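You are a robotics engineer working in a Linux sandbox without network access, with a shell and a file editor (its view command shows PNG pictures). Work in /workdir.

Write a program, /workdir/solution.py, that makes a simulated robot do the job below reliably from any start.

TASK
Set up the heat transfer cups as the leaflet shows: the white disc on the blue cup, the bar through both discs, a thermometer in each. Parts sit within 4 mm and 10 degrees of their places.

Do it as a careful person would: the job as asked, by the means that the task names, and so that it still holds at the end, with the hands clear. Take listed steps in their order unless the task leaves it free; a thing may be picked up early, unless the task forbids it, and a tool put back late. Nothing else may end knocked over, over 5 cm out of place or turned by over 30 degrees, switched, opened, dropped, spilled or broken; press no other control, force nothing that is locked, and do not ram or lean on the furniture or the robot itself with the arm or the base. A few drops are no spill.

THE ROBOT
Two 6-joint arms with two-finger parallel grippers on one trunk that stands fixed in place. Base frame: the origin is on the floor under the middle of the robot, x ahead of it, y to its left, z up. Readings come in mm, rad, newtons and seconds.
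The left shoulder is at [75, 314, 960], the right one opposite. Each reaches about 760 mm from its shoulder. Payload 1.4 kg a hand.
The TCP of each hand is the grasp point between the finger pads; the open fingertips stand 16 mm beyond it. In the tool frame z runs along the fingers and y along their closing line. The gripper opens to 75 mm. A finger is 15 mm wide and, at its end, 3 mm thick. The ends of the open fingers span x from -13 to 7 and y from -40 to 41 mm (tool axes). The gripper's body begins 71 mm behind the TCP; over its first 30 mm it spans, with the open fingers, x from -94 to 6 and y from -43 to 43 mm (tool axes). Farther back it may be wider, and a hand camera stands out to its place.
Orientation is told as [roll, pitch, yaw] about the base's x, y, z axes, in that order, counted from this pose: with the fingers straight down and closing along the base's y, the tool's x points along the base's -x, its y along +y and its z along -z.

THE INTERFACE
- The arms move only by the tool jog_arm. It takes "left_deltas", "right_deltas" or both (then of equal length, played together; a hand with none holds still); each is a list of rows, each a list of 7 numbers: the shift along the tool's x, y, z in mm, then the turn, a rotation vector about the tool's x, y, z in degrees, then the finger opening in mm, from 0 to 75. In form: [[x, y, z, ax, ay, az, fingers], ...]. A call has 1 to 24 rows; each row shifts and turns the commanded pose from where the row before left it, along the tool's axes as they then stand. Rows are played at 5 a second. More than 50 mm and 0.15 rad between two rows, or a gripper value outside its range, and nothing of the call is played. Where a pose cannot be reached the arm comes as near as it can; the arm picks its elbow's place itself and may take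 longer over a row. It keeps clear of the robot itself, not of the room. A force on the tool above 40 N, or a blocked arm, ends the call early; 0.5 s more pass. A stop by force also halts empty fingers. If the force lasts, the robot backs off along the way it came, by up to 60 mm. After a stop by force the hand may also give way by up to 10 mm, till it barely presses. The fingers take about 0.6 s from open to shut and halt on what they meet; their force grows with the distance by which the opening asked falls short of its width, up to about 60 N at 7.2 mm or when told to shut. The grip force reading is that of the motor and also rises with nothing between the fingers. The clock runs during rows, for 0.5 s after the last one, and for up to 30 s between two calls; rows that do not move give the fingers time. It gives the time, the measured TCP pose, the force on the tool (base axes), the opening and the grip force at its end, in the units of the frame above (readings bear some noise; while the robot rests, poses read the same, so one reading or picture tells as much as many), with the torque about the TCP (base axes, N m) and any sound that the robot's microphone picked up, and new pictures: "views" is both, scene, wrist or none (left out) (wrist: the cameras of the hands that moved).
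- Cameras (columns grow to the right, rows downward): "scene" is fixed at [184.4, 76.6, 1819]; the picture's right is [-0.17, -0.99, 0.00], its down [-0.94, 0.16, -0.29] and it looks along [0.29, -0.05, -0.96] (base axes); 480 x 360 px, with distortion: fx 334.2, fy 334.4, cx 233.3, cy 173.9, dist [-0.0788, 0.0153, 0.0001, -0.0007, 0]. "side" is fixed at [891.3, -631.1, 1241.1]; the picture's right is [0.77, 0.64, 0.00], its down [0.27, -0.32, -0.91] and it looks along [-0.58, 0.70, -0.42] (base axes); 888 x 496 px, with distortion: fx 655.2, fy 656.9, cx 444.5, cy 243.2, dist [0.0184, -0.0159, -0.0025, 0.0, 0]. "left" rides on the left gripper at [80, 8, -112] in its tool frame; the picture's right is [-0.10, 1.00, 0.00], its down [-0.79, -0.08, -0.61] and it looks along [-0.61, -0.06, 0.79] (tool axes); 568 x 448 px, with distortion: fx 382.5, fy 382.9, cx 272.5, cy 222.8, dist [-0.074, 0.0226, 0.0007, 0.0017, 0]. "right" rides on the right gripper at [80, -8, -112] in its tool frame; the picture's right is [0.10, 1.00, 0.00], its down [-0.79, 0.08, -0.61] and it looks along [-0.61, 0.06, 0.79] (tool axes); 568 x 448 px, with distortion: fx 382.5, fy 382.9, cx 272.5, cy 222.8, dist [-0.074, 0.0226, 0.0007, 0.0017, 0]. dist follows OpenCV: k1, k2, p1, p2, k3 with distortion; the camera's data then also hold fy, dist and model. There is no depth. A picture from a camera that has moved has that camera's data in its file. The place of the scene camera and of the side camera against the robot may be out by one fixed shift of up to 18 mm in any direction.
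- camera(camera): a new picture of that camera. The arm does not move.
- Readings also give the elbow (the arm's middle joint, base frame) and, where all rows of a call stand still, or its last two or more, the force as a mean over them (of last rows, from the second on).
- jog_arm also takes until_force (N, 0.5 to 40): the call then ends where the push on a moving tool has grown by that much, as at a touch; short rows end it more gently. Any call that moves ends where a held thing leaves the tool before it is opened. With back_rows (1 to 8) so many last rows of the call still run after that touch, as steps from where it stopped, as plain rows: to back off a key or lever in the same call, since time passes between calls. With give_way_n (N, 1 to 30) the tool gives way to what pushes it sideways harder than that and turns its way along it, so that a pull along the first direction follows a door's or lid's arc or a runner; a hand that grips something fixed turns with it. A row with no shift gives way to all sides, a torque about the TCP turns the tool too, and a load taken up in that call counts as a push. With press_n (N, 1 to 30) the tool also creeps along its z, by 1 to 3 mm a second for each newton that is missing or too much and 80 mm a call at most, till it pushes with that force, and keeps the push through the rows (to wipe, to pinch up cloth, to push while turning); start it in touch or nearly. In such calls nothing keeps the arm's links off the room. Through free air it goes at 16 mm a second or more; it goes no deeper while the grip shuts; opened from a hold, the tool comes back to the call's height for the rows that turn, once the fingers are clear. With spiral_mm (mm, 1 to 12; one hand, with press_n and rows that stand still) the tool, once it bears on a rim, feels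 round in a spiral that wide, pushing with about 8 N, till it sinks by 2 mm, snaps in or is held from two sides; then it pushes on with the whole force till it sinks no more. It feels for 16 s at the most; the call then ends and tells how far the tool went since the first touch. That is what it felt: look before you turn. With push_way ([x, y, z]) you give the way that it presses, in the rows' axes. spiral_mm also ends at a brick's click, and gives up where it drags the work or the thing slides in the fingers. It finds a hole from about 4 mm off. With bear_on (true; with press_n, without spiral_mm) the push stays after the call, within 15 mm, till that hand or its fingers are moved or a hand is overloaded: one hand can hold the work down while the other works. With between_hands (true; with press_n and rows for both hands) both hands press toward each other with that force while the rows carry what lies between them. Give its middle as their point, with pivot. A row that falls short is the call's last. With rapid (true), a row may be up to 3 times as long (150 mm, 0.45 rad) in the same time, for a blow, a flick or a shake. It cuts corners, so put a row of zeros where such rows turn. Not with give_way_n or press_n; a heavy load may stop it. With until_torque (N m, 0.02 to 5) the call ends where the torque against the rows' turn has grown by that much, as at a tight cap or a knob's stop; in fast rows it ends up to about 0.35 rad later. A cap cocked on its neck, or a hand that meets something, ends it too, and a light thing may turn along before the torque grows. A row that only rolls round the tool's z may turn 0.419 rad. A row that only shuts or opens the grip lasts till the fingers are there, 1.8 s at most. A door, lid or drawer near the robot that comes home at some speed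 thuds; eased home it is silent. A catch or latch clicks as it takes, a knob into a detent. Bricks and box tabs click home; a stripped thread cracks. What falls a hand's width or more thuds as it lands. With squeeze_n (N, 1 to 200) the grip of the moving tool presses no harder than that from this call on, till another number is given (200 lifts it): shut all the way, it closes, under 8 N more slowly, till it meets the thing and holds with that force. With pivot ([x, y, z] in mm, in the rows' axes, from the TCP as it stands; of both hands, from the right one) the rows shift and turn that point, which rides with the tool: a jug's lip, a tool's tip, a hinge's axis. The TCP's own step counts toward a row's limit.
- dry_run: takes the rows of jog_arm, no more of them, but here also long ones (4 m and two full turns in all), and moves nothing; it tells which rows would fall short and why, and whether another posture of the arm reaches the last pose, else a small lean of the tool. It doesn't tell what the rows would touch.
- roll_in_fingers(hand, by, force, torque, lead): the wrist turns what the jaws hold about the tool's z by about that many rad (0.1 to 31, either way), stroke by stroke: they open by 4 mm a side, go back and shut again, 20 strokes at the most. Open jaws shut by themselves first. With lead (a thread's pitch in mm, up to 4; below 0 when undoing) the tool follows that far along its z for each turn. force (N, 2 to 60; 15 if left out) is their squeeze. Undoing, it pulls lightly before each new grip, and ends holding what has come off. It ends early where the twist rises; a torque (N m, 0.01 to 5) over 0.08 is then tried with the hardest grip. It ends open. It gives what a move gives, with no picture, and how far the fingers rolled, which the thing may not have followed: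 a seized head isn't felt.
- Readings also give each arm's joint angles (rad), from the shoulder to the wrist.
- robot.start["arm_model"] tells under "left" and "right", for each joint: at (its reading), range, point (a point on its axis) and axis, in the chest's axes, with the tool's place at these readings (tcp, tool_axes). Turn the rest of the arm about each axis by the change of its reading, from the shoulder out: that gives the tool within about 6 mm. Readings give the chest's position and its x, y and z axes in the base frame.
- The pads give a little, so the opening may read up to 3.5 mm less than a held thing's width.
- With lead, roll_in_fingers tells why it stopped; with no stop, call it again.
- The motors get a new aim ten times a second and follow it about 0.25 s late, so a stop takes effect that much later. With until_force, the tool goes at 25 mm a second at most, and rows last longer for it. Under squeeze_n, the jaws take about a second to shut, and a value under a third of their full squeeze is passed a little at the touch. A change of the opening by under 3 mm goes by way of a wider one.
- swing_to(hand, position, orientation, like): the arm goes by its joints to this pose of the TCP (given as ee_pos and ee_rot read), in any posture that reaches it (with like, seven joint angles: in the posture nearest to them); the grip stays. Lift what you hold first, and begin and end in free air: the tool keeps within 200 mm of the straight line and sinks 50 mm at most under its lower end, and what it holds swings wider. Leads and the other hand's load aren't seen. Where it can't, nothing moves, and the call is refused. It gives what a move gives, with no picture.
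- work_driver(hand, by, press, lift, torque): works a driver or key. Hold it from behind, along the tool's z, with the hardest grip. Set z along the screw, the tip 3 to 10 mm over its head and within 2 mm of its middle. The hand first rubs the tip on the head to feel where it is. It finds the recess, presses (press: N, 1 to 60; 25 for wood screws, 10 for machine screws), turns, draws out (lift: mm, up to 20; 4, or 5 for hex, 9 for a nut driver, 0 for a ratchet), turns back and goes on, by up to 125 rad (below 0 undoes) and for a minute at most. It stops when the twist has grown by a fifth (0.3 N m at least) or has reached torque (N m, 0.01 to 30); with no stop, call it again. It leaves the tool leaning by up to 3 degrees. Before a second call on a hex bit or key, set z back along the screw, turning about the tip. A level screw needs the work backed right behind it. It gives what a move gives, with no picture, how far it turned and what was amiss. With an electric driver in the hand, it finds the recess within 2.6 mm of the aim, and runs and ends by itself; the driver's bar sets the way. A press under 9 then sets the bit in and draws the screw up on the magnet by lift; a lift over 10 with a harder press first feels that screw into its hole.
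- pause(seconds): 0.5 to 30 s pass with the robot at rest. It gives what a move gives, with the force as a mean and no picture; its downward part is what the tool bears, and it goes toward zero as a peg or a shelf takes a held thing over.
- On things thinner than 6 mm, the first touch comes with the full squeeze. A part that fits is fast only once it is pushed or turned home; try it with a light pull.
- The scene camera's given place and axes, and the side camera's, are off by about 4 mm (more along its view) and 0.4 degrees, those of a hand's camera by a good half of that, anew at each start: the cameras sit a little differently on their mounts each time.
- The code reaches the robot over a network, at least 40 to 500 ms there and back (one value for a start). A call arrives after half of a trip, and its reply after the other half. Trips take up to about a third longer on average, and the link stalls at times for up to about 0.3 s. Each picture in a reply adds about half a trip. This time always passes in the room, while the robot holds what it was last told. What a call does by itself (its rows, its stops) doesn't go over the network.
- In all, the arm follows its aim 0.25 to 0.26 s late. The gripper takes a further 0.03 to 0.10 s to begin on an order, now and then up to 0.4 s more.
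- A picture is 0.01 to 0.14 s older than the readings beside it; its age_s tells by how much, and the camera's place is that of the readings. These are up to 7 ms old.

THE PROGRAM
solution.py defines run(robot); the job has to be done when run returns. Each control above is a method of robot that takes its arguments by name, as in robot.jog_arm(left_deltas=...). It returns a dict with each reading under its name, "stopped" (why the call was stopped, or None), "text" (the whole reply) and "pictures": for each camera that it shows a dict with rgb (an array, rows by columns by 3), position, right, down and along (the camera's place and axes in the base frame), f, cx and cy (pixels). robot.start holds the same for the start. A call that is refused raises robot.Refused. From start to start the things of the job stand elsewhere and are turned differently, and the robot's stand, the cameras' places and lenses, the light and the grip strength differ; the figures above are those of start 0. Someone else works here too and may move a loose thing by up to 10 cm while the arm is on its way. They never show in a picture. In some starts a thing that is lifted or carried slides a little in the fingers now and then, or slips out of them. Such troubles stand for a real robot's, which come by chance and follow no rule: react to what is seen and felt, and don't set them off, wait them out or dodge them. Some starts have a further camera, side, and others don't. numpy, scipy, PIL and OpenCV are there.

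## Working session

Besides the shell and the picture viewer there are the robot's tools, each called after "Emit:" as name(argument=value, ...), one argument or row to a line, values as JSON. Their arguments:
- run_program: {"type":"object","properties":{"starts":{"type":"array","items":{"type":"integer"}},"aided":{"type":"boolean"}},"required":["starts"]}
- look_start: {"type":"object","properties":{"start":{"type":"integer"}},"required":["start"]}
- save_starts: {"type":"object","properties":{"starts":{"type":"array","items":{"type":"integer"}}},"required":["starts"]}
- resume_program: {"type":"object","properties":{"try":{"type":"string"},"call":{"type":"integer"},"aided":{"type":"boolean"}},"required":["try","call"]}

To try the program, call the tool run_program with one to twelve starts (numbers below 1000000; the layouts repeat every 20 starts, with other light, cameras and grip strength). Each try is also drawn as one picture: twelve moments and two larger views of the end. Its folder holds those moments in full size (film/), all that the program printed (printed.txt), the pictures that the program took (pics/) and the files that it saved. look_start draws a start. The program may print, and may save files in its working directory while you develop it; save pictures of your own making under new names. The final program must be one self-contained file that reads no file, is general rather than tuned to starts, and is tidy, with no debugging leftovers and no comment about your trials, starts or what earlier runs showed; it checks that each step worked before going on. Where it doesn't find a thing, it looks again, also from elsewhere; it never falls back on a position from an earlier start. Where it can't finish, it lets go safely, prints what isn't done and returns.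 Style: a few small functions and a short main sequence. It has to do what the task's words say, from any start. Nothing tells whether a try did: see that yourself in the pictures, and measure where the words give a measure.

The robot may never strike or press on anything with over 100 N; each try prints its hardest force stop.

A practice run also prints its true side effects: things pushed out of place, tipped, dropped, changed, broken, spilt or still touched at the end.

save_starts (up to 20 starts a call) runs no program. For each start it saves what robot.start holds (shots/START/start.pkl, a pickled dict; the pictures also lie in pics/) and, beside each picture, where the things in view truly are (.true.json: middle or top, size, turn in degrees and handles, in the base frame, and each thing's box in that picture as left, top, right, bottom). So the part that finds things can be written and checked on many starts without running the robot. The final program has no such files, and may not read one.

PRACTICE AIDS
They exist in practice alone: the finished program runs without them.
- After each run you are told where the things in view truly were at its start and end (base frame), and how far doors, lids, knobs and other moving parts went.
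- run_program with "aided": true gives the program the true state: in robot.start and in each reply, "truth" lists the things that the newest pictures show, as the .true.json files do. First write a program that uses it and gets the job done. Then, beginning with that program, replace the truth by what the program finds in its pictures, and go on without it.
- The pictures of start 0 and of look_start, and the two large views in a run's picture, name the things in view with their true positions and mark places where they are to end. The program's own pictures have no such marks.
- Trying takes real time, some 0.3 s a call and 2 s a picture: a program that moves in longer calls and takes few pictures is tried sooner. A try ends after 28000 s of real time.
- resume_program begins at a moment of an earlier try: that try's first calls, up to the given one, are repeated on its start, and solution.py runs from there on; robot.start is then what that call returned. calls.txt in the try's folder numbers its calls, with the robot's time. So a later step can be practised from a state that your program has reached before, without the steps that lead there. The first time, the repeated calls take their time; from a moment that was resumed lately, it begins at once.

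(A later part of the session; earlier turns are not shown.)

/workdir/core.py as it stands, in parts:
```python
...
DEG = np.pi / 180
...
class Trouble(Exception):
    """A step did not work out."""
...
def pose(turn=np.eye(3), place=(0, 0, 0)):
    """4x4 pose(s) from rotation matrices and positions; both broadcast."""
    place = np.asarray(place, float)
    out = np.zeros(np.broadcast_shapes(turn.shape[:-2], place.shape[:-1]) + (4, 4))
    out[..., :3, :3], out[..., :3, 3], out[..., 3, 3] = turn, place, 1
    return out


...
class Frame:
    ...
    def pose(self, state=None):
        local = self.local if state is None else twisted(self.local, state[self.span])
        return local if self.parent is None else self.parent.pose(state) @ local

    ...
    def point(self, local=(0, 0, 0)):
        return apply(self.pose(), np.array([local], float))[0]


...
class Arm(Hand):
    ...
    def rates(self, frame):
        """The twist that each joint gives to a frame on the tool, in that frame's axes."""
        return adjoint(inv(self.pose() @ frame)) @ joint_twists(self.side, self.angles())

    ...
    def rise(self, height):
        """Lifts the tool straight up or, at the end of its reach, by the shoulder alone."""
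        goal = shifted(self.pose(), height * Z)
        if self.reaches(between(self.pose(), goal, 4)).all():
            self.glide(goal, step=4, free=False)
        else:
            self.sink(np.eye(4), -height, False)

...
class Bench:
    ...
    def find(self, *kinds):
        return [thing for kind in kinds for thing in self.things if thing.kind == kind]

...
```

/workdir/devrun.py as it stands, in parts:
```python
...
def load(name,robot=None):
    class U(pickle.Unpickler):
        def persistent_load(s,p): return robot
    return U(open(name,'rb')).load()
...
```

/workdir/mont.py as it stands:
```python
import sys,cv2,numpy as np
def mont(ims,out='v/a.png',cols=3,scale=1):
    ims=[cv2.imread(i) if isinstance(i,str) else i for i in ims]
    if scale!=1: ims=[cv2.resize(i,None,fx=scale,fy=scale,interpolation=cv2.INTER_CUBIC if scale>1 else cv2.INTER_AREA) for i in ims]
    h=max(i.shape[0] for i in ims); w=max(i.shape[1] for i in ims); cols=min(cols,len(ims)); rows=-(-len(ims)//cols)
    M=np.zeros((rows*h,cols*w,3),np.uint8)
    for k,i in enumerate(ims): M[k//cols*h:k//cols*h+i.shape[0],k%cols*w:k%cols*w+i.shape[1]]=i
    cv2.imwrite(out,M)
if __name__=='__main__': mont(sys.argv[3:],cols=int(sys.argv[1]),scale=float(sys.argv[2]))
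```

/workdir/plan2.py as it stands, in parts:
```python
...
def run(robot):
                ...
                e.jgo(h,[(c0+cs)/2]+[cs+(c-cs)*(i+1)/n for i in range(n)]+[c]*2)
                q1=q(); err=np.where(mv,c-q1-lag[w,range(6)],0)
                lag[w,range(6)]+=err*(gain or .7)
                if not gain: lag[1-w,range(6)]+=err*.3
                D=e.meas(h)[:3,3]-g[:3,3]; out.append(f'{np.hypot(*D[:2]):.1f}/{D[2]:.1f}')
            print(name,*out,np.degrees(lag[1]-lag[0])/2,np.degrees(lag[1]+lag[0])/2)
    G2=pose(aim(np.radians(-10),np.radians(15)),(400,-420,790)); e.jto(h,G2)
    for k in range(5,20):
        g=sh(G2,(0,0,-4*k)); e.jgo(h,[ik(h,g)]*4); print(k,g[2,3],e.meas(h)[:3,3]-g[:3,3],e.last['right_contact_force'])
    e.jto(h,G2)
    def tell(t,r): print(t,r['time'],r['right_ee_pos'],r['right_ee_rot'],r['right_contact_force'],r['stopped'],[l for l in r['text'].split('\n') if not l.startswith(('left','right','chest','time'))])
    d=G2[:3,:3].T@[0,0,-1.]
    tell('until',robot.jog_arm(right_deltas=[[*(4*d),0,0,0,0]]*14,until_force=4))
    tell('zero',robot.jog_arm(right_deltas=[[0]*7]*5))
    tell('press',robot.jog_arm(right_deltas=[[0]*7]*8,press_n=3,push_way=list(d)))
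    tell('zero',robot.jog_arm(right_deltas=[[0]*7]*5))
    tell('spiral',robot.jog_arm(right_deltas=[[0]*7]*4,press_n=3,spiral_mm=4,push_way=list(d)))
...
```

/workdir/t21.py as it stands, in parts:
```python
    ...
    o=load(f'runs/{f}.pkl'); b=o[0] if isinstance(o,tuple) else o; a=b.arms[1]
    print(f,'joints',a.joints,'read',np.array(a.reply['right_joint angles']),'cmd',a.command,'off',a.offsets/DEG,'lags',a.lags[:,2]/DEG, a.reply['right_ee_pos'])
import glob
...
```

```bash
cd /workdir && sed -n '/STEP 8/,$p' runs/021_start140/log.txt | cut -c1-220 | head -70
```

```text
=== STEP 8 after call 370 t 963 real 948
pic 88 c376 t987 right [0.74 s6] blo 0.97/67,the 0.73/116
PLAN thermometer [ 794.2 -100.6  748.2] yaw -0 right pitch 88 cost 7.1 direct
pic 89 c379 t996 right [0.57 s10] the 0.70/112
pic 90 c381 t999 right [0.62 s1] the 0.71/111
  grip c385 opening 6.2 force 30.5 point [-1.3  1.   9.4]
pic 91 c387 t1014 right [0.57 s3] the 0.66/115
  TEXT 388 stopped in row 7 (right hand): the arm was blocked; the commanded pose is now the measured one ['stops so far: 1', 'stopped in row 7 (right hand): the arm was blocked; the commanded pose is now the measured on
TROUBLE c388 the right arm stopped: stopped in row 7 (right hand): the arm was blocked; the commanded pose is now the measured one @ ['deliver:1918', 'travel:86', 'travel:1192', 'rise:1178', 'sink:1170', 'follow:1126', '
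  TEXT 389 None ['stops so far: 1']
TROUBLE c390 row 1 steps farther than a row can; nothing moved @ ['deliver:1918', 'travel:86', 'travel:1192', 'rise:1178', 'sink:1170', 'follow:1126', 'play:1112', 'g:17', 'call:67', '_answer:53']
  TEXT 391 None ['stops so far: 1']
TROUBLE c392 row 1 steps farther than a row can; nothing moved @ ['set_aside:1933', 'deliver:1918', 'travel:86', 'travel:1192', 'rise:1178', 'sink:1170', 'follow:1126', 'play:1112', 'g:17', 'call:67', '_answer:53']
  TEXT 393 None ['stops so far: 1']
TROUBLE c394 row 1 steps farther than a row can; nothing moved @ ['set_aside:1933', 'deliver:1918', 'travel:86', 'travel:1192', 'rise:1178', 'sink:1170', 'follow:1126', 'play:1112', 'g:17', 'call:67', '_answer:53']
  TEXT 395 None ['stops so far: 1']
TROUBLE c396 row 1 steps farther than a row can; nothing moved @ ['set_aside:1933', 'deliver:1918', 'travel:86', 'travel:1192', 'rise:1178', 'sink:1170', 'follow:1126', 'play:1112', 'g:17', 'call:67', '_answer:53']
Traceback (most recent call last):
  File "/workdir/devrun.py", line 98, in run
    S['step']=i; fit_part(bench,*steps[i])
                 ~~~~~~~~^^^^^^^^^^^^^^^^^
  File "/workdir/core.py", line 1995, in fit_part
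    set_aside(bench, part.parent)
    ~~~~~~~~~^^^^^^^^^^^^^^^^^^^^
  File "/workdir/core.py", line 1933, in set_aside
    deliver(bench, arm, part, min(stops, key=lambda stop: choose_spin(bench, arm, part, stop) + 30 * has_toppled(stop.posture)))
    ~~~~~~~^^^^^^^^^^^^^^^^^^^^^^^^^^^^^^^^^^^^^^^^^^^^^^^^^^^^^^^^^^^^^^^^^^^^^^^^^^^^^^^^^^^^^^^^^^^^^^^^^^^^^^^^^^^^^^^^^^^^^
  File "/workdir/core.py", line 1918, in deliver
    arm.travel(inverse(arm.side, seat.pose(seat.depth + HOVER) @ inv(part.local)))
    ~~~~~~~~~~^^^^^^^^^^^^^^^^^^^^^^^^^^^^^^^^^^^^^^^^^^^^^^^^^^^^^^^^^^^^^^^^^^^^
  File "/workdir/devrun.py", line 86, in travel
    _travel(self,goal)
    ~~~~~~~^^^^^^^^^^^
  File "/workdir/core.py", line 1192, in travel
    self.rise(26)
    ~~~~~~~~~^^^^
  File "/workdir/core.py", line 1178, in rise
    self.sink(np.eye(4), -height, False)
    ~~~~~~~~~^^^^^^^^^^^^^^^^^^^^^^^^^^^
  File "/workdir/core.py", line 1170, in sink
    self.follow(self.angles() + turns - np.eye(6)[1] * depth / rates[2, 1], rest=2, free=False)
    ~~~~~~~~~~~^^^^^^^^^^^^^^^^^^^^^^^^^^^^^^^^^^^^^^^^^^^^^^^^^^^^^^^^^^^^^^^^^^^^^^^^^^^^^^^^
  File "/workdir/core.py", line 1126, in follow
    self.play(commands, rest)
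    ~~~~~~~~~^^^^^^^^^^^^^^^^
  File "/workdir/core.py", line 1112, in play
    self.read(self.robot.jog_arm(**{self.side + "_deltas": rows.tolist()}, **options))
              ~~~~~~~~~~~~~~~~~~^^^^^^^^^^^^^^^^^^^^^^^^^^^^^^^^^^^^^^^^^^^^^^^^^^^^^
  File "/workdir/devrun.py", line 17, in g
    S['calls']+=1; r=f(**kw); S['t']=r.get('time',S['t'])
                     ~^^^^^^
Refused: row 1 steps farther than a row can; nothing moved

TROUBLE c397 row 1 steps farther than a row can; nothing moved @ ['set_aside:1933', 'deliver:1918', 'travel:86', 'travel:1192', 'rise:1178', 'sink:1170', 'follow:1126', 'play:1112', 'g:17', 'call:67', '_answer:53']
  TEXT 398 None ['stops so far: 1']
  TEXT 399 None ['stops so far: 1']
  TEXT 400 None ['stops so far: 1']
  TEXT 401 None ['stops so far: 1']
  TEXT 402 None ['stops so far: 1']
  TEXT 403 None ['stops so far: 1']
```

```bash
cd /workdir && sed -n '380,400p' runs/021_start140/calls.txt | cut -c1-420; python - <<'EOF'
import os; os.chdir('/tmp')
import sys; sys.path.insert(0,'/workdir')
from devrun import *
np.set_printoptions(precision=3)
for f in ('b089','b090','b091','fail'):
    b=load(f'/workdir/runs/021_start140/{f}.pkl'); b=b[0] if isinstance(b,tuple) else b
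    a=b.arms[1]; print(f,a.joints,a.command,a.offsets,a.reply['right_joint angles'],a.reply['right_ee_pos'],a.pose()[:3,3],a.reply['right_contact_force']); print(a.lags/DEG, [t.point() for t in b.find('thermometer')])
print(a.reply['text'])
EOF
```

```text
380 998.4 s jog_arm
381 999.4 s jog_arm
382 1002.4 s jog_arm
383 1004.7 s jog_arm
384 1005.6 s jog_arm
385 1008.8 s jog_arm
386 1012.9 s jog_arm
387 1013.9 s jog_arm
388 1017.0 s jog_arm
389 1017.9 s jog_arm
390 1019.1 s jog_arm
391 1020.3 s jog_arm
392 1021.5 s jog_arm
393 1024.1 s jog_arm
394 1026.2 s jog_arm
395 1029.3 s jog_arm
396 1034.9 s jog_arm
397 1040.4 s jog_arm
398 1041.3 s jog_arm
b089 [ 0.248  1.038  1.195 -0.611  0.05  -0.013] [ 0.257  1.062  1.171 -0.625  0.063 -0.023] [ 0.004 -0.018  0.023 -0.014  0.004 -0.008] [0.248, 1.038, 0.0, 1.196, -0.611, 1.52, -0.012] [751.3, -117.2, 934.3] [ 748.213 -115.104  939.186] [-4.1, -1.6, 2.3]
[[-0.107 -1.352 -1.765 -0.631 -0.594 -0.582]
 [ 0.46   1.449  0.409  1.476  0.646  0.575]] [array([ 794.207, -100.648,  748.221]), array([545.314,  58.069, 759.669])]
b090 [ 0.249  1.057  1.109 -0.514  0.061 -0.008] [ 0.259  1.082  1.081 -0.489  0.071  0.   ] [ 0.001 -0.018  0.038 -0.015  0.002 -0.005] [0.25, 1.058, 0.0, 1.108, -0.513, 1.51, -0.009] [757.5, -112.7, 938.7] [ 752.893 -113.025  937.035] [-4.0, -0.9, 0.6]
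[[-0.063 -1.368 -1.66  -0.635 -0.649 -0.615]
 [ 0.549  1.415  0.462  1.467  0.535  0.509]] [array([ 793.742, -100.466,  747.982]), array([545.352,  58.083, 759.72 ])]
b091 [ 0.254  1.321  0.417 -0.058  0.055 -0.01 ] [ 0.259  1.385  0.262  0.038  0.046 -0.011] [ 0.    -0.021  0.04  -0.014  0.003 -0.004] [0.253, 1.321, 0.0, 0.417, -0.059, 1.515, -0.009] [794.6, -100.2, 973.8] [ 793.045 -100.347  972.514] [-0.8, -1.3, -0.4]
[[-0.033 -0.659 -3.123  0.027 -0.597 -0.617]
 [ 0.609  2.835 -0.27   2.792  0.561  0.508]] [array([ 787.106, -103.677,  786.38 ]), array([545.373,  58.114, 759.73 ])]
fail [ 0.256  1.482  0.321 -0.205  0.055 -0.009] [ 0.256  1.479  0.34  -0.237  0.055 -0.009] [-0.    -0.021  0.041 -0.014  0.002 -0.004] [0.257, 1.484, 0.0, 0.318, -0.202, 1.517, -0.009] [806.6, -95.7, 934.9] [805.77  -95.88  934.114] [-1.7, -0.6, 0.5]
[[-0.033 -0.659 -3.123  0.027 -0.597 -0.617]
 [ 0.609  2.835 -0.27   2.792  0.561  0.508]] [array([813.679, -95.683, 750.63 ]), array([545.269,  57.96 , 759.717])]
time: 1021.5
left_ee_pos: [113.4, 593.2, 1035.9]
left_ee_rot: [0.007, -0.267, 1.365]
left_contact_force: [0.2, 0.0, -0.7]
left_mean force: [-0.44, -0.61, 0.0]
left_moment: [0.05, 0.03, 0.01]
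left_opening: 74.8
left_gripper_force: 0.0
left_joint angles: [-1.388, 0.042, 0.0, 1.546, 1.286, 1.571, -0.021]
left_elbow: [66.1, 330.9, 1224.1]
right_ee_pos: [806.6, -95.7, 934.9]
right_ee_rot: [-0.265, -1.543, 0.576]
right_contact_force: [-1.7, -0.6, 0.5]
right_mean force: [-1.76, -0.38, 0.42]
right_moment: [0.04, -0.1, -0.01]
right_opening: 6.0
right_gripper_force: 30.1
right_joint angles: [0.257, 1.484, 0.0, 0.318, -0.202, 1.517, -0.009]
right_elbow: [333.9, -227.9, 983.0]
right joints allow a turn about the tool's z of: [0.349, -1.92]
chest position: [0.1, -0.1, 959.8]
chest axes: [[1.0, 0.0, 0.0], [0.0, 1.0, 0.0], [0.0, 0.0, 1.0]]
stops so far: 1
```

```bash
cd /workdir && python mont.py 2 0.55 runs/021_start140/o088.jpg runs/021_start140/o089.jpg runs/021_start140/o090.jpg runs/021_start140/o091.jpg
```

```text
(no output)
```

View /workdir/v/a.png

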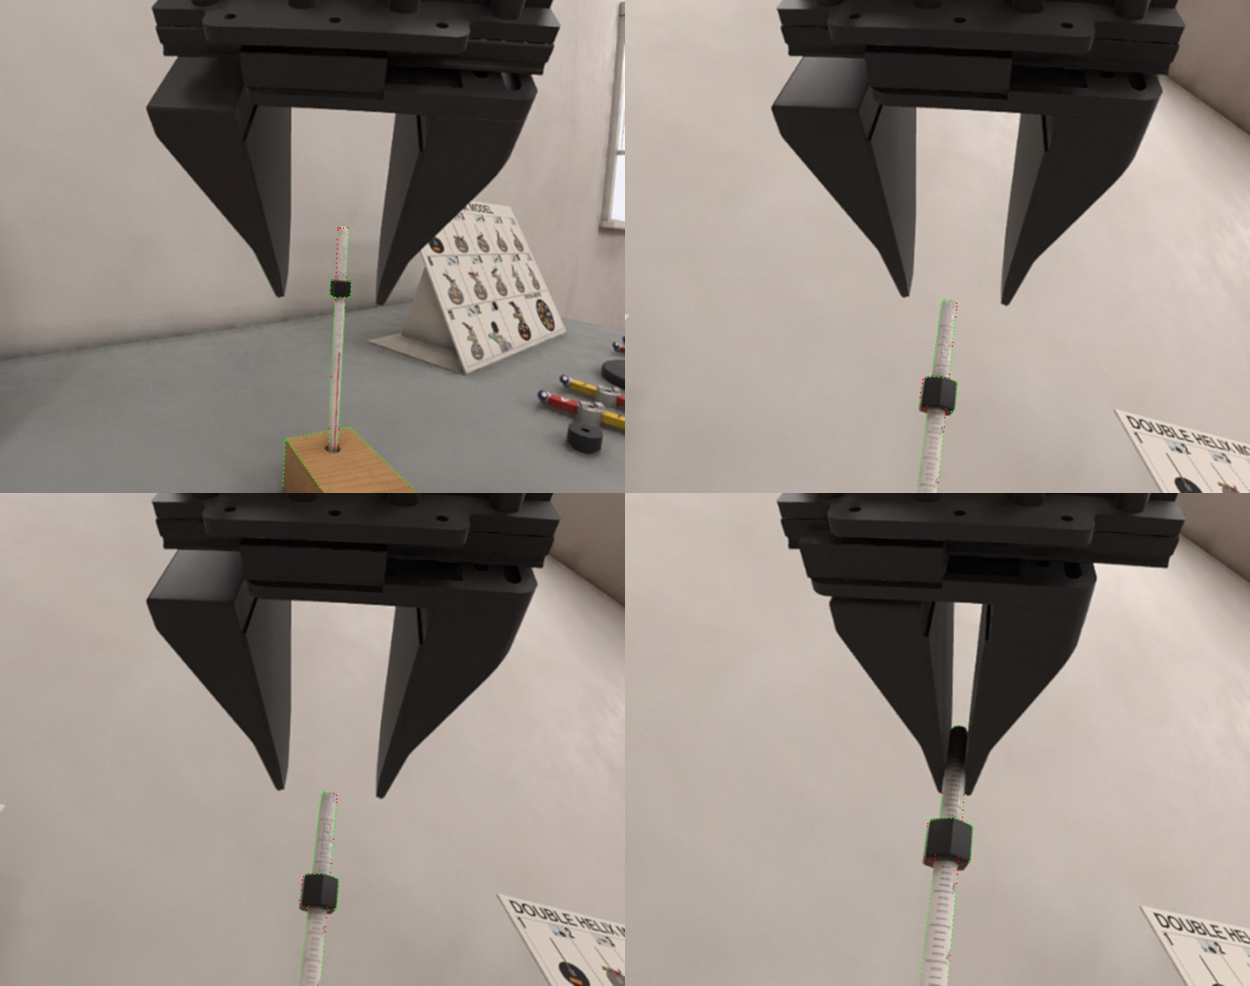

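```bash
cd /workdir && python - <<'EOF'
import os; os.chdir('/tmp')
import sys; sys.path.insert(0,'/workdir')
from devrun import *
np.set_printoptions(precision=3)
class F:
    def jog_arm(s,**k): print(np.array(k['right_deltas'])); raise Trouble('x')
for f in ('b091','fail'):
    b=load(f'/workdir/runs/021_start140/{f}.pkl',F()); b=b[0] if isinstance(b,tuple) else b
    a=b.arms[1]; print(a.rates(np.eye(4))[:3,1], a.pose()[:3,:3])
    try: a.rise(26)
    except Trouble: pass
EOF
```

```text
[733.347   4.578  97.386] [[-0.107 -0.308  0.945]
 [-0.042  0.951  0.305]
 [-0.993 -0.007 -0.115]]
[[37.231  0.201  4.274 -0.031  2.89   0.133  0.   ]
 [37.231  0.201  4.274 -0.031  2.89   0.133  0.   ]
 [37.231  0.201  4.274 -0.031  2.89   0.133  0.   ]
 [37.231  0.201  4.274 -0.031  2.89   0.133  0.   ]
 [37.231  0.201  4.274 -0.031  2.89   0.133  0.   ]
 [ 0.     0.     0.     0.    -0.    -0.     0.   ]
 [ 0.     0.     0.     0.    -0.    -0.     0.   ]]
[753.526   9.908  -1.422] [[-0.027 -0.308  0.951]
 [-0.021  0.951  0.308]
 [-0.999 -0.011 -0.032]]
[[-750.823   44.787 -930.421    0.939 -104.624   -5.794    0.   ]
 [-750.823   44.787 -930.421    0.939 -104.624   -5.794    0.   ]
 [-750.823   44.787 -930.421    0.939 -104.624   -5.794    0.   ]
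 [-750.823   44.787 -930.421    0.939 -104.624   -5.794    0.   ]
 [-750.823   44.787 -930.421    0.939 -104.624   -5.794    0.   ]
 [-750.823   44.787 -930.421    0.939 -104.624   -5.794    0.   ]
 [-750.823   44.787 -930.421    0.939 -104.624   -5.794    0.   ]
 [-750.823   44.787 -930.421    0.939 -104.624   -5.794    0.   ]
 [-750.823   44.787 -930.421    0.939 -104.624   -5.794    0.   ]
 [-750.823   44.787 -930.421    0.939 -104.624   -5.794    0.   ]
 [   0.       0.      -0.      -0.      -0.      -0.       0.   ]
 [   0.       0.      -0.      -0.      -0.      -0.       0.   ]]
```

```bash
cd /workdir && sed -n '/STEP 7/,$p' runs/021_start155/log.txt | cut -c1-200 | head -90
```

```text
=== STEP 7 after call 321 t 794 real 763
pic 81 c326 t812 right [0.83 s1] sta 0.94/123 | [0.79 s11] blo 0.91/133,the 0.80/107,the 0.86/53
PLAN thermometer [ 541.2 -233.2  747.9] yaw -0 right pitch 64 cost 3.0 direct
pic 82 c330 t825 right [0.57 s4] the 0.63/101,the 0.62/94
  grip c334 opening 6.0 force 31.2 point [-1.6 -1.1  3.3]
pic 83 c336 t839 right [0.41 s1] the 0.62/31 | [0.59 s5] the 0.70/97
pic 84 c339 t851 right [0.56 s2] the 0.65/100
pic 85 c343 t857 right [0.56 s2] the 0.65/100
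pic 86 c346 t868 left [0.75 s13] hol 0.87/192,whi 0.79/112,bli 0.89/19,sle 0.85/93,sle 0.63/33,bar 0.61/73 | [0.65 s2] the 0.76/96
pic 87 c349 t878 left [0.74 s5] hol 0.89/193,whi 0.84/90,bli 0.68/45,sle 0.77/75,sle 0.50/55,bar 0.65/65 | [0.53 s6] the 0.63/110
pic 88 c352 t889 left [0.69 s6] hol 0.90/185,whi 0.70/76,bli 0.67/40,sle 0.66/63,sle 0.47/57,bar 0.54/71 | [0.53 s1] the 0.62/91
   trim [2.6 1.3 3.2 1.9 1.6 2.7]
pic 89 c359 t902 left [0.69 s3] hol 0.90/185,whi 0.68/80,bli 0.69/38,sle 0.68/63,sle 0.47/57,bar 0.54/71 | [0.58 s2] the 0.68/97
  slid thermometer 0.43 0.55 [22.1 10.   1.2  3.1 -7.   0. ]
pic 90 c360 t904 right [0.55 s1] the 0.64/100
pic 91 c363 t917 left [0.75 s5] hol 0.86/176,whi 0.77/117,bli 0.88/17,sle 0.85/92,sle 0.57/32,bar 0.60/70 | [0.63 s2] the 0.74/102
pic 92 c365 t926 left [0.77 s3] hol 0.88/187,whi 0.89/84,bli 0.68/36,sle 0.80/74,sle 0.50/33,bar 0.70/57 | [0.56 s2] the 0.65/109
   trim [2.2 4.7 2.7 2.5 1.7 0.7]
pic 93 c371 t937 left [0.78 s9] hol 0.88/187,whi 0.89/88,bli 0.68/36,sle 0.81/74,bar 0.65/60 | NO[0.28 s0] sle 0.41/33 | [0.55 s4] the 0.65/109
  slid thermometer 0.39 0.48 [ 41.7  19.8   1.9   5.5 -11.6  -0. ]
pic 94 c372 t938 right [0.48 s3] the 0.57/93
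  slid thermometer 0.4 0.57 [-36.  -18.8   8.1  -5.3  10.1   0.4]
pic 95 c375 t948 left [0.70 s4] hol 0.89/187,whi 0.73/81,bli 0.67/40,sle 0.70/61,sle 0.51/57,bar 0.54/65 | [0.57 s5] the 0.68/99
pic 96 c379 t963 left [0.75 s13] hol 0.82/134,blc 0.70/13,whi 0.81/145,bli 0.95/49,sle 0.77/111,sle 0.70/47,whc 0.67/20,bar 0.62/44 | [0.57 s6] the 0.68/104
   trim [2.8 1.7 1.7 1.7 1.3 1.9]
pic 97 c386 t976 left [0.74 s8] hol 0.83/132,whi 0.78/139,bli 0.96/50,sle 0.76/111,sle 0.68/48,whc 0.61/22,bar 0.66/43 | NO[0.29 s1] blc 0.63/13 | [0.56 s1] the 0.64/110
  slid thermometer 0.41 0.54 [20.   7.4  2.   2.6 -6.7  0.2]
pic 98 c387 t980 right [0.54 s1] the 0.63/99
pic 99 c390 t988 left [0.71 s7] hol 0.83/178,whi 0.70/115,bli 0.82/31,sle 0.81/92,bar 0.50/75 | NO[0.33 s0] sle 0.53/24 | [0.58 s3] the 0.68/104
pic 100 c393 t1001 left [0.71 s3] hol 0.89/190,whi 0.71/79,bli 0.71/54,sle 0.69/63,sle 0.53/58,bar 0.56/71 | [0.52 s1] the 0.61/100
   trim [2.5 1.7 3.  1.6 1.7 2.3]
pic 101 c400 t1014 left [0.69 s3] hol 0.89/190,whi 0.66/78,bli 0.72/53,sle 0.67/63,sle 0.50/59,bar 0.53/68 | [0.55 s3] the 0.64/100
  slid thermometer 0.39 0.52 [ 9.5  4.   3.5  0.6 -1.6  0.1]
pic 102 c401 t1016 right [0.52 s2] the 0.60/95
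  hover c401 xyz [ 4.5  6.2 86.4] rot [ 0.  -0.5  0. ] sd 18.87 point [-5.1  0.1  6.1]
pic 103 c406 t1023 right [0.49 s3] the 0.58/97
pic 104 c409 t1032 left [0.74 s8] hol 0.89/193,whi 0.90/92,bli 0.61/48,sle 0.77/75,sle 0.55/54,bar 0.59/73 | [0.52 s7] the 0.63/109
pic 105 c412 t1044 left [0.74 s17] hol 0.83/137,whi 0.80/144,bli 0.94/48,sle 0.77/110,sle 0.70/47,whc 0.59/20,bar 0.63/41 | NO[0.31 s1] blc 0.67/13 | [0.58 s6] the 0.69/98
   trim [4.8 1.7 2.4 0.8 1.9 2.3]
pic 106 c419 t1057 left [0.75 s7] hol 0.82/137,whi 0.78/141,bli 0.88/48,sle 0.78/112,sle 0.69/47,whc 0.65/21,bar 0.69/36 | NO[0.29 s1] blc 0.63/13 | [0.52 s2] the 0.61/108
  slid thermometer 0.4 0.53 [20.5  9.6  4.2  3.3 -7.  -0. ]
pic 107 c420 t1060 right [0.53 s2] the 0.62/98
pic 108 c424 t1074 left [0.68 s5] hol 0.89/186,whi 0.67/81,bli 0.68/41,sle 0.68/63,sle 0.45/57,bar 0.54/63 | [0.51 s8] the 0.63/98
  slid thermometer 0.45 0.57 [ 4.1 -9.7 -3.2 -3.6  0.1  1.6]
pic 109 c427 t1085 left [0.74 s20] hol 0.89/190,whi 0.87/87,bli 0.63/37,sle 0.80/74,sle 0.52/30,bar 0.64/57 | [0.57 s2] the 0.66/109
TROUBLE c427 the thermometer and its place cannot be seen well @ ['deliver:1921', 'put_in:1867', 'line_up:1825']
  slid thermometer 0.33 0.49 [11.6 15.6  4.2  3.5 -0.6 -1.4]
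pic 110 c433 t1105 right [0.49 s5] the 0.59/93
pic 111 c437 t1112 right [0.54 s0] the 0.63/93
  slid thermometer 0.38 0.49 [-22.5 -22.2   1.7  -6.1   5.    1.9]
pic 112 c440 t1124 left [0.73 s13] hol 0.82/124,whi 0.79/147,bli 0.72/62,sle 0.79/110,sle 0.74/47,whc 0.64/21,bar 0.66/36 | NO[0.30 s0] blc 0.65/13 | [0.49 s4] the 0.59/96
  slid thermometer 0.45 0.57 [17.7  1.5 -2.   1.3 -7.5  0. ]
pic 113 c443 t1135 left [0.74 s3] hol 0.89/193,whi 0.84/92,bli 0.64/49,sle 0.77/75,sle 0.45/54,bar 0.64/66 | [0.57 s3] the 0.67/102
pic 114 c446 t1146 left [0.71 s3] hol 0.89/185,whi 0.74/82,bli 0.69/38,sle 0.67/63,sle 0.45/57,bar 0.59/60 | [0.48 s1] the 0.56/99
  slid thermometer 0.2 0.55 [-17.7  -3.5   0.2  -1.4   6.2  -0.1]
pic 115 c450 t1162 left [0.77 s6] hol 0.83/122,whi 0.81/147,bli 0.94/49,sle 0.79/110,sle 0.72/47,whc 0.65/22,bar 0.68/45 | NO[0.30 s1] blc 0.66/13 | [0.55 s1] the 0.64/98
TROUBLE c450 the thermometer and its place cannot be seen well @ ['deliver:1921', 'put_in:1867', 'line_up:1825']
pic 116 c455 t1182 right [0.54 s10] the 0.67/99
pic 117 c459 t1188 right [0.57 s4] the 0.68/97
pic 118 c462 t1199 left [0.73 s4] hol 0.86/107,whi 0.89/120,bli 0.68/63,sle 0.75/63,sle 0.64/75,bar 0.64/82 | [0.51 s1] the 0.59/105
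pic 119 c465 t1210 left [0.67 s14] hol 0.78/94,whi 0.81/112,bli 0.67/74,sle 0.72/89,whc 0.50/16,bar 0.61/110 | [0.63 s5] the 0.74/108
   trim [1.7 1.1 0.9 0.6]
pic 120 c469 t1218 left [0.69 s10] hol 0.79/92,whi 0.82/108,bli 0.68/74,sle 0.71/89,whc 0.63/19,bar 0.63/110 | [0.59 s4] the 0.69/106
pic 121 c470 t1219 right [0.60 s3] the 0.70/100
pic 122 c473 t1231 left [0.69 s4] hol 0.87/186,whi 0.71/91,bli 0.73/61,sle 0.68/69,sle 0.52/63,bar 0.53/73 | [0.53 s6] the 0.63/97
   trim [2.5 0.9]
pic 123 c475 t1235 left [0.70 s4] hol 0.87/187,whi 0.72/91,bli 0.74/61,sle 0.70/69,sle 0.56/63,bar 0.50/73 | [0.50 s6] the 0.61/97
pic 124 c476 t1237 right [0.56 s10] the 0.70/98
   trim [1.4 2.6 3.3 2.3 1.3 2.3]
pic 125 c483 t1250 left [0.69 s4] hol 0.87/191,whi 0.72/91,bli 0.70/60,sle 0.67/69,sle 0.56/63,bar 0.52/72 | [0.53 s4] the 0.63/96
pic 126 c484 t1252 right [0.59 s8] the 0.72/98
pic 127 c486 t1258 left [0.73 s4] hol 0.86/103,whi 0.89/121,bli 0.70/59,sle 0.72/55,sle 0.60/75,bar 0.65/88 | [0.50 s3] the 0.58/113
pic 128 c489 t1270 left [0.67 s15] hol 0.79/96,whi 0.84/113,bli 0.71/70,sle 0.63/91,whc 0.62/20,bar 0.60/112 | [0.58 s3] the 0.68/103
   trim [2.1 3.5 2.8 2.  1.1]
pic 129 c494 t1279 left [0.67 s11] hol 0.79/95,whi 0.83/112,bli 0.67/71,sle 0.63/90,whc 0.60/22,bar 0.60/112 | [0.61 s4] the 0.71/106
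pic 130 c495 t1281 right [0.60 s3] the 0.70/100
  hover c495 xyz [ 3.  -0.7 90.5] rot [-0.1 -1.4 -0. ] sd 1.00 point [-3.  -0.1  1. ]
    lower 87.5 xyz [ 1.5 -1.9 84. ] rot [-0.4 -0.8  0. ] F [-1.8 -1.3  0.1]
    lower 81.0 xyz [ 1.  -2.5 82.4] rot [-0.5 -0.5 -0.2] F [-1.  -0.7  0.9]
    lower 78.0 xyz [-0.  -3.6 73.6] rot [-0.8  0.2 -0. ] F [-1.6 -1.1  0.1]
    lower 72.1 xyz [ 2.8 -0.5 76.2] rot [ 0.1 -0.4 -0.3] F [3.9 2.2 0.7]
    lower 69.4 xyz [ 0.2  3.  70.5] rot [ 0.1 -0.2  0.1] F [-0.2  0.2  0.9]
    lower 67.6 xyz [ 2.5  0.1 72. ] rot [ 0.1 -0.3 -0.3] F [ 1.3  1.2 -0.6]
    lower 62.3 xyz [-1.   2.1 59.6] rot [-0.  -0.1  0.2] F [0.5 0.8 1.3]
    lower 53.4 xyz [ 0.9 -0.6 54.8] rot [-0.  -0.1  0.1] F [-0.1 -1.2  1.6]
    lower 41.4 xyz [-0.8  0.6 39.5] rot [-0.1  0.1  0.1] F [1.  0.7 1.1]
    lower 31.6 xyz [ 0.7 -0.9 32.1] rot [-0.   0.  -0.1] F [0.6 0.3 1.1]
pic 131 c506 t1298 left [0.66 s14] hol 0.79/93,whi 0.82/108,bli 0.70/66,sle 0.62/89,whc 0.64/23,bar 0.61/110 | [0.53 s1] the 0.62/91
pic 132 c507 t1300 right [0.58 s4] the 0.69/99
  hover c507 xyz [-3.3 -2.4 30.4] rot [-0.1  0.3 -0.1] sd 2.19 point [-3.1 -0.1  1. ]
```

```bash
cd /workdir && python mont.py 2 0.7 runs/021_start155/o085.jpg runs/021_start155/o089.jpg runs/021_start155/o090.jpg runs/021_start155/o094.jpg
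```

```text
(no output)
```

View /workdir/v/a.png

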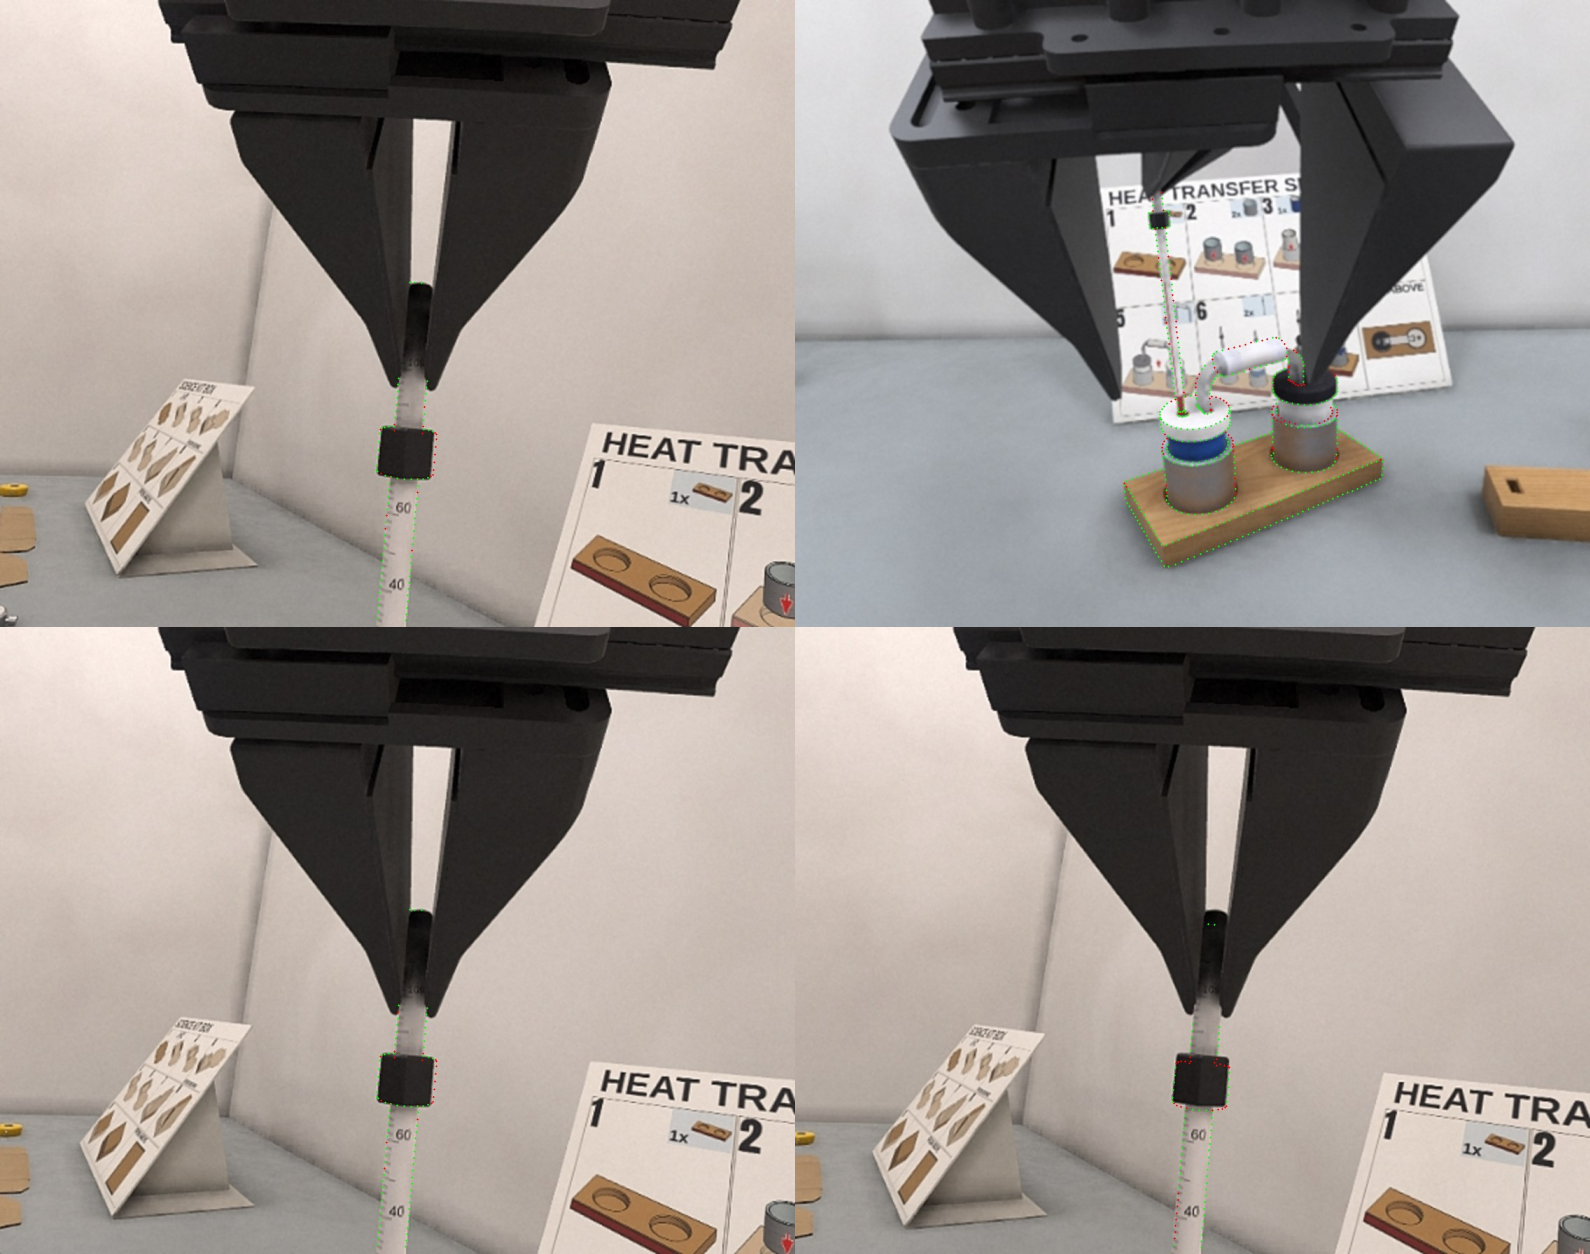

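```bash
cd /workdir && grep -n "STEP" runs/021_start228/log.txt; sed -n '/STEP 2/,/STEP 4/p' runs/021_start228/log.txt | cut -c1-200 | head -100
```

```text
9:=== STEP 0 after call 17 t 65 real 49
31:=== STEP 1 after call 47 t 128 real 106
56:=== STEP 2 after call 80 t 200 real 181
83:=== STEP 3 after call 113 t 266 real 247
148:=== STEP 4 after call 224 t 555 real 527
188:=== STEP 5 after call 295 t 721 real 661
=== STEP 2 after call 80 t 200 real 181
pic 19 c82 t207 left [0.72 s2] sta 0.92/57 | [0.85 s6] whc 0.95/183
PLAN white cup [488.8  79.4 739.9] yaw 0 left pitch 16 cost 0.0 direct
pic 20 c85 t214 left [0.84 s3] whc 0.90/224
  grip c89 opening 48.2 force 26.6 point [-4.2  0.9 11.3]
pic 21 c91 t226 left [0.77 s1] whc 0.82/253
pic 22 c93 t234 left [0.75 s13] hol 0.68/85,sle 0.86/115,sle 0.86/125 | [0.77 s0] whc 0.81/254
pic 23 c97 t240 left [0.78 s7] hol 0.75/85,sle 0.88/101,sle 0.85/132 | [0.77 s0] whc 0.82/254
   trim [2.5 0.7]
pic 24 c99 t243 left [0.78 s9] hol 0.73/94,sle 0.90/115,sle 0.85/132 | [0.77 s0] whc 0.82/254
   trim [0.4]
  hover c99 xyz [ 2.9  0.7 59.6] rot [ 0.2 -1.1  0. ] sd 0.44 point [-5.3  0.2 10.8]
    lower 56.6 xyz [ 2.4  0.6 58. ] rot [ 0.2 -0.9 -0.1] F [-1.1 -0.1 -0.4]
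    lower 53.6 xyz [ 0.6  0.3 52.7] rot [ 0.2 -0.2  0. ] F [-2.  -0.7 -0.1]
    lower 49.7 xyz [-0.1  0.  50.7] rot [ 0.3  0.1 -0.1] F [-1.4 -1.1  1.1]
    lower 46.7 xyz [-2.2 -0.5 45.3] rot [0.2 0.9 0. ] F [-2.3 -2.1  0. ]
    lower 38.6 xyz [ 0.8  0.5 40.9] rot [ 0.2 -0.   0. ] F [3.8 0.6 0.6]
    lower 33.5 xyz [-0.7  0.9 31.7] rot [ 0.  -0.   0.1] F [-0.5  0.   0.9]
pic 25 c106 t253 left [0.72 s15] hol 0.70/138,sle 0.86/108,sle 0.81/144 | [0.73 s1] whc 0.80/193
  hover c106 xyz [-0.7 -0.3 31.3] rot [ 0.4  0.1 -0.1] sd 0.85 point [-5.3  0.2 10.9]
    lower 19.3 xyz [-0.1 -0.1 19.9] rot [ 0. -0.  0.] F [-0.3 -0.6  0.5]
    lower 7.3 xyz [-0.2  0.1  8.1] rot [-0.   0.1  0. ] F [ 0.7 -0.3  1.1]
    lower 1.5 xyz [-0.1  0.4  2.2] rot [-0.   0.1  0.1] F [ 0.2 -0.3  1.5]
pic 26 c113 t266 left [0.77 s12] hol 0.71/166,sle 0.86/134,sle 0.80/130,whc 0.91/147
PLACED white cup xyz [-0.7  0.8  0.3] rot [0.6 0.1 0.1] at [473.2 403.1 756.9]
   truth [([483.0, 399.0, 793.0], [756.0, 831.0], -32.0, 0)]
   stack h [485. 343.] -90.0 | sle- -1.0,1.0; whc- -2.0,1.0; sle+ -1.0,0.0
=== STEP 3 after call 113 t 266 real 247
pic 27 c118 t285 right [0.67 s2] sta 0.83/153,bar 0.56/135 | [0.69 s3] blo 0.83/70,the 0.73/56 | [0.66 s2] blc 0.74/136
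PLAN blue cup [ 566.2 -126.4  739.9] yaw -0 right pitch 20 cost 5.1 RELAY
pic 28 c121 t295 right [0.47 s4] bar 0.56/91 | [0.69 s4] blc 0.77/169
  grip c127 opening 47.7 force 25.8 point [-3.8 -0.3  7.8]
pic 29 c129 t312 right [0.39 s6] bar 0.58/36 | [0.57 s2] blc 0.62/207
pic  slot black disc 0 1.00/0.66
pic 30 c132 t321 right [0.66 s0] blc 0.71/214 | [0.76 s4] bli 0.86/129 | [0.77 s0] bli 0.86/129
pic 31 c143 t355 left [0.79 s1] sta 0.93/116,bar 0.74/68 | [0.86 s2] blc 0.94/166 | NO[0.52 s1] bli 0.99/17
PLAN blue cup [352.4  28.9 740.1] yaw 55 left pitch 16 cost 0.0 direct
pic  slot black disc 0 1.00/0.64
pic 32 c146 t365 left [0.86 s2] blc 0.93/197 | [0.82 s1] bli 0.92/130 | [0.82 s0] bli 0.92/130
  grip c150 opening 47.8 force 25.3 point [-4.2  0.1 10.1]
pic  slot black disc 0 1.00/0.64
pic 33 c152 t378 left [0.87 s0] blc 0.94/213 | [0.82 s1] bli 0.94/107 | [0.83 s0] bli 0.94/107
  TEXT 153 stopped in row 17 (left hand): the held thing left the tool; the commanded pose is now the measured one ['stopped in row 17 (left hand): the held thing left the tool; the commanded pose is 
TROUBLE c153 the left arm stopped: stopped in row 17 (left hand): the held thing left the tool; the commanded pose is now the measured one @ ['deliver:1918', 'travel:86', 'travel:1196', 'follow:1126',
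pic  slot black disc 0 0.59/0.54
pic 34 c161 t406 left [0.75 s0] hol 0.96/53 | [0.80 s1] sta 0.95/98,bar 0.73/23 | [0.74 s5] bli 0.86/113 | [0.76 s0] bli 0.86/113
  seek blue cup 33 [379.3  63.6 764.4] az 61 tilt 90; 0 [361.6  64.4 774.9] az 43 tilt 111;
   truth [([388.0, 62.0, 765.0], -30.0, 90)]
pic 35 c161 t406 left [0.72 s9] blc 0.93/65
pic  slot black disc 0 1.00/0.69
pic 36 c163 t422 left [0.79 s1] sta 0.94/58,bar 0.87/41 | [0.63 s6] blc 0.71/172 | [0.82 s3] bli 0.95/113 | [0.83 s1] bli 0.95/113
  mouth blue cup 108 0.712449133317566 0.712449133317566
pic  slot black disc 0 1.00/0.70
pic 37 c165 t426 left [0.82 s1] sta 0.97/76,bar 0.85/35 | [0.65 s2] blc 0.72/168 | [0.83 s1] bli 0.95/108 | [0.84 s1] bli 0.95/108
PLAN blue cup [360.4  31.7 764.3] yaw 61 left pitch 56 cost 2.1 direct
pic 38 c169 t440 left [0.69 s3] blc 0.81/105
pic 39 c171 t443 left [0.71 s10] blc 0.84/115
pic 40 c173 t446 left [0.66 s16] blc 0.81/117
  grip c177 opening 47.8 force 31.4 point [-1.8 -0.5  9.3]
pic  slot black disc 0 1.00/0.65
pic 41 c179 t459 left [0.84 s0] blc 0.98/89 | [0.82 s3] bli 0.95/109 | [0.83 s0] bli 0.95/109
pic 42 c182 t471 left [0.76 s4] sle 0.71/47,whc 0.89/123 | [0.80 s7] blc 0.97/90
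pic 43 c186 t478 left [0.80 s5] hol 0.89/13,sle 0.84/103,whc 0.88/126 | NO[0.32 s0] sle 0.54/22 | [0.83 s0] blc 0.97/90
pic 44 c189 t491 right [0.72 s2] hol 0.80/134,sle 0.75/64 | NO[0.31 s0] sle 0.51/23 | NO[0.29 s0] whc 0.51/20 | [0.56 s3] blc 0.76/45
pic 45 c192 t500 right [0.72 s3] hol 0.84/180,sle 0.67/71,sle 0.61/35 | NO[0.22 s0] whc 0.32/35 | [0.51 s3] blc 0.68/50
   trim [4.2 6.2 5.  3.1 2.5 1.6]
pic 46 c199 t511 left [0.79 s1] sle 0.81/97,whc 0.87/129 | NO[0.20 s0] sle 0.41/14 | [0.82 s0] blc 0.96/90
pic 47 c200 t514 right [0.70 s3] hol 0.83/180,sle 0.64/75,sle 0.53/35 | NO[0.22 s1] whc 0.32/35 | [0.54 s2] blc 0.72/49
pic 48 c202 t519 right [0.68 s7] hol 0.82/196,sle 0.64/78,sle 0.63/40,whc 0.55/36 | [0.44 s1] blc 0.59/44
   trim [6.3 4.8 1.8 0.3]
pic 49 c206 t526 left [0.77 s3] hol 0.87/16,sle 0.57/34,sle 0.82/105,whc 0.87/127 | [0.83 s0] blc 0.97/90
pic 50 c207 t529 right [0.69 s4] hol 0.81/197,sle 0.65/68,sle 0.64/40,whc 0.55/36 | [0.45 s1] blc 0.61/44
   trim [0.4]
  hover c207 xyz [ 2.2 -0.8 59.1] rot [-0.4 -0.7 -0. ] sd 0.54 point [-2.1  0.1  9.5]
    lower 56.1 xyz [ 1.5 -1.1 56.5] rot [-0.2 -0.4  0. ] F [-0.5  0.   1.9]
    lower 53.1 xyz [ 0.2 -1.  54. ] rot [-0.  -0.1  0.1] F [-1.5  0.5  1.1]
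    lower 50.1 xyz [-0.2 -0.4 52. ] rot [0.1 0.2 0. ] F [-1.4  0.6  0.4]
    lower 47.1 xyz [-2.6 -0.7 46.6] rot [0.6 0.8 0. ] F [-1.5 -0.2  1.3]
    lower 42.9 xyz [ 2.9  1.  43.8] rot [ 0.1 -0.4  0. ] F [ 0.5 -0.5  0.5]
    lower 41.4 xyz [-1.5  2.1 42.9] rot [-0.3 -0.   0.3] F [ 2.2 -1.6 -1. ]
    lower 36.7 xyz [ 2.1 -0.5 36.7] rot [-0.2 -0.3 -0.1] F [-0.8  0.4  0.8]
    lower 33.5 xyz [ 1.9 -0.9 33.4] rot [-0.4 -0.5 -0.2] F [ 0.5 -0.2  0.7]
pic 51 c216 t541 left [0.77 s10] hol 0.86/59,sle 0.81/153,sle 0.81/87,whc 0.84/80 | [0.73 s0] blc 0.95/48
pic 52 c217 t543 right [0.69 s4] hol 0.81/192,sle 0.65/32,sle 0.60/40,whc 0.52/36 | NO[0.25 s0] blc 0.55/13
  hover c217 xyz [ 1.4  0.6 33.3] rot [-0.3 -0.5  0.2] sd 0.90 point [-2.1  0.1  9.4]
    lower 22.7 xyz [ 1.1 -0.4 23.5] rot [-0.5 -0.1  0.4] F [ 0.1 -0.1  0.8]
    lower 10.7 xyz [-0.2  0.3 11.6] rot [0.  0.1 0.1] F [0.1 0.  1.1]
    lower 1.5 xyz [-0.3  0.2  0.8] rot [ 0.1  0.  -0. ] F [0.  0.2 1.9]
pic 53 c224 t555 left [0.78 s18] hol 0.85/169,blc 0.86/60,sle 0.83/152,sle 0.81/78,whc 0.80/63
PLACED blue cup xyz [ 2.3  2.  -0.2] rot [ 0.5 -2.   0. ] at [477.7 293.2 755.5]
   truth [([484.0, 289.0, 793.0], [756.0, 831.0], -111.0, 180)]
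   stack h [485. 343.] -90.0 | sle- -1.0,1.0; whc- -2.0,1.0; sle+ -1.0,0.0; blc+ -1.0,1.0
=== STEP 4 after call 224 t 555 real 527
```

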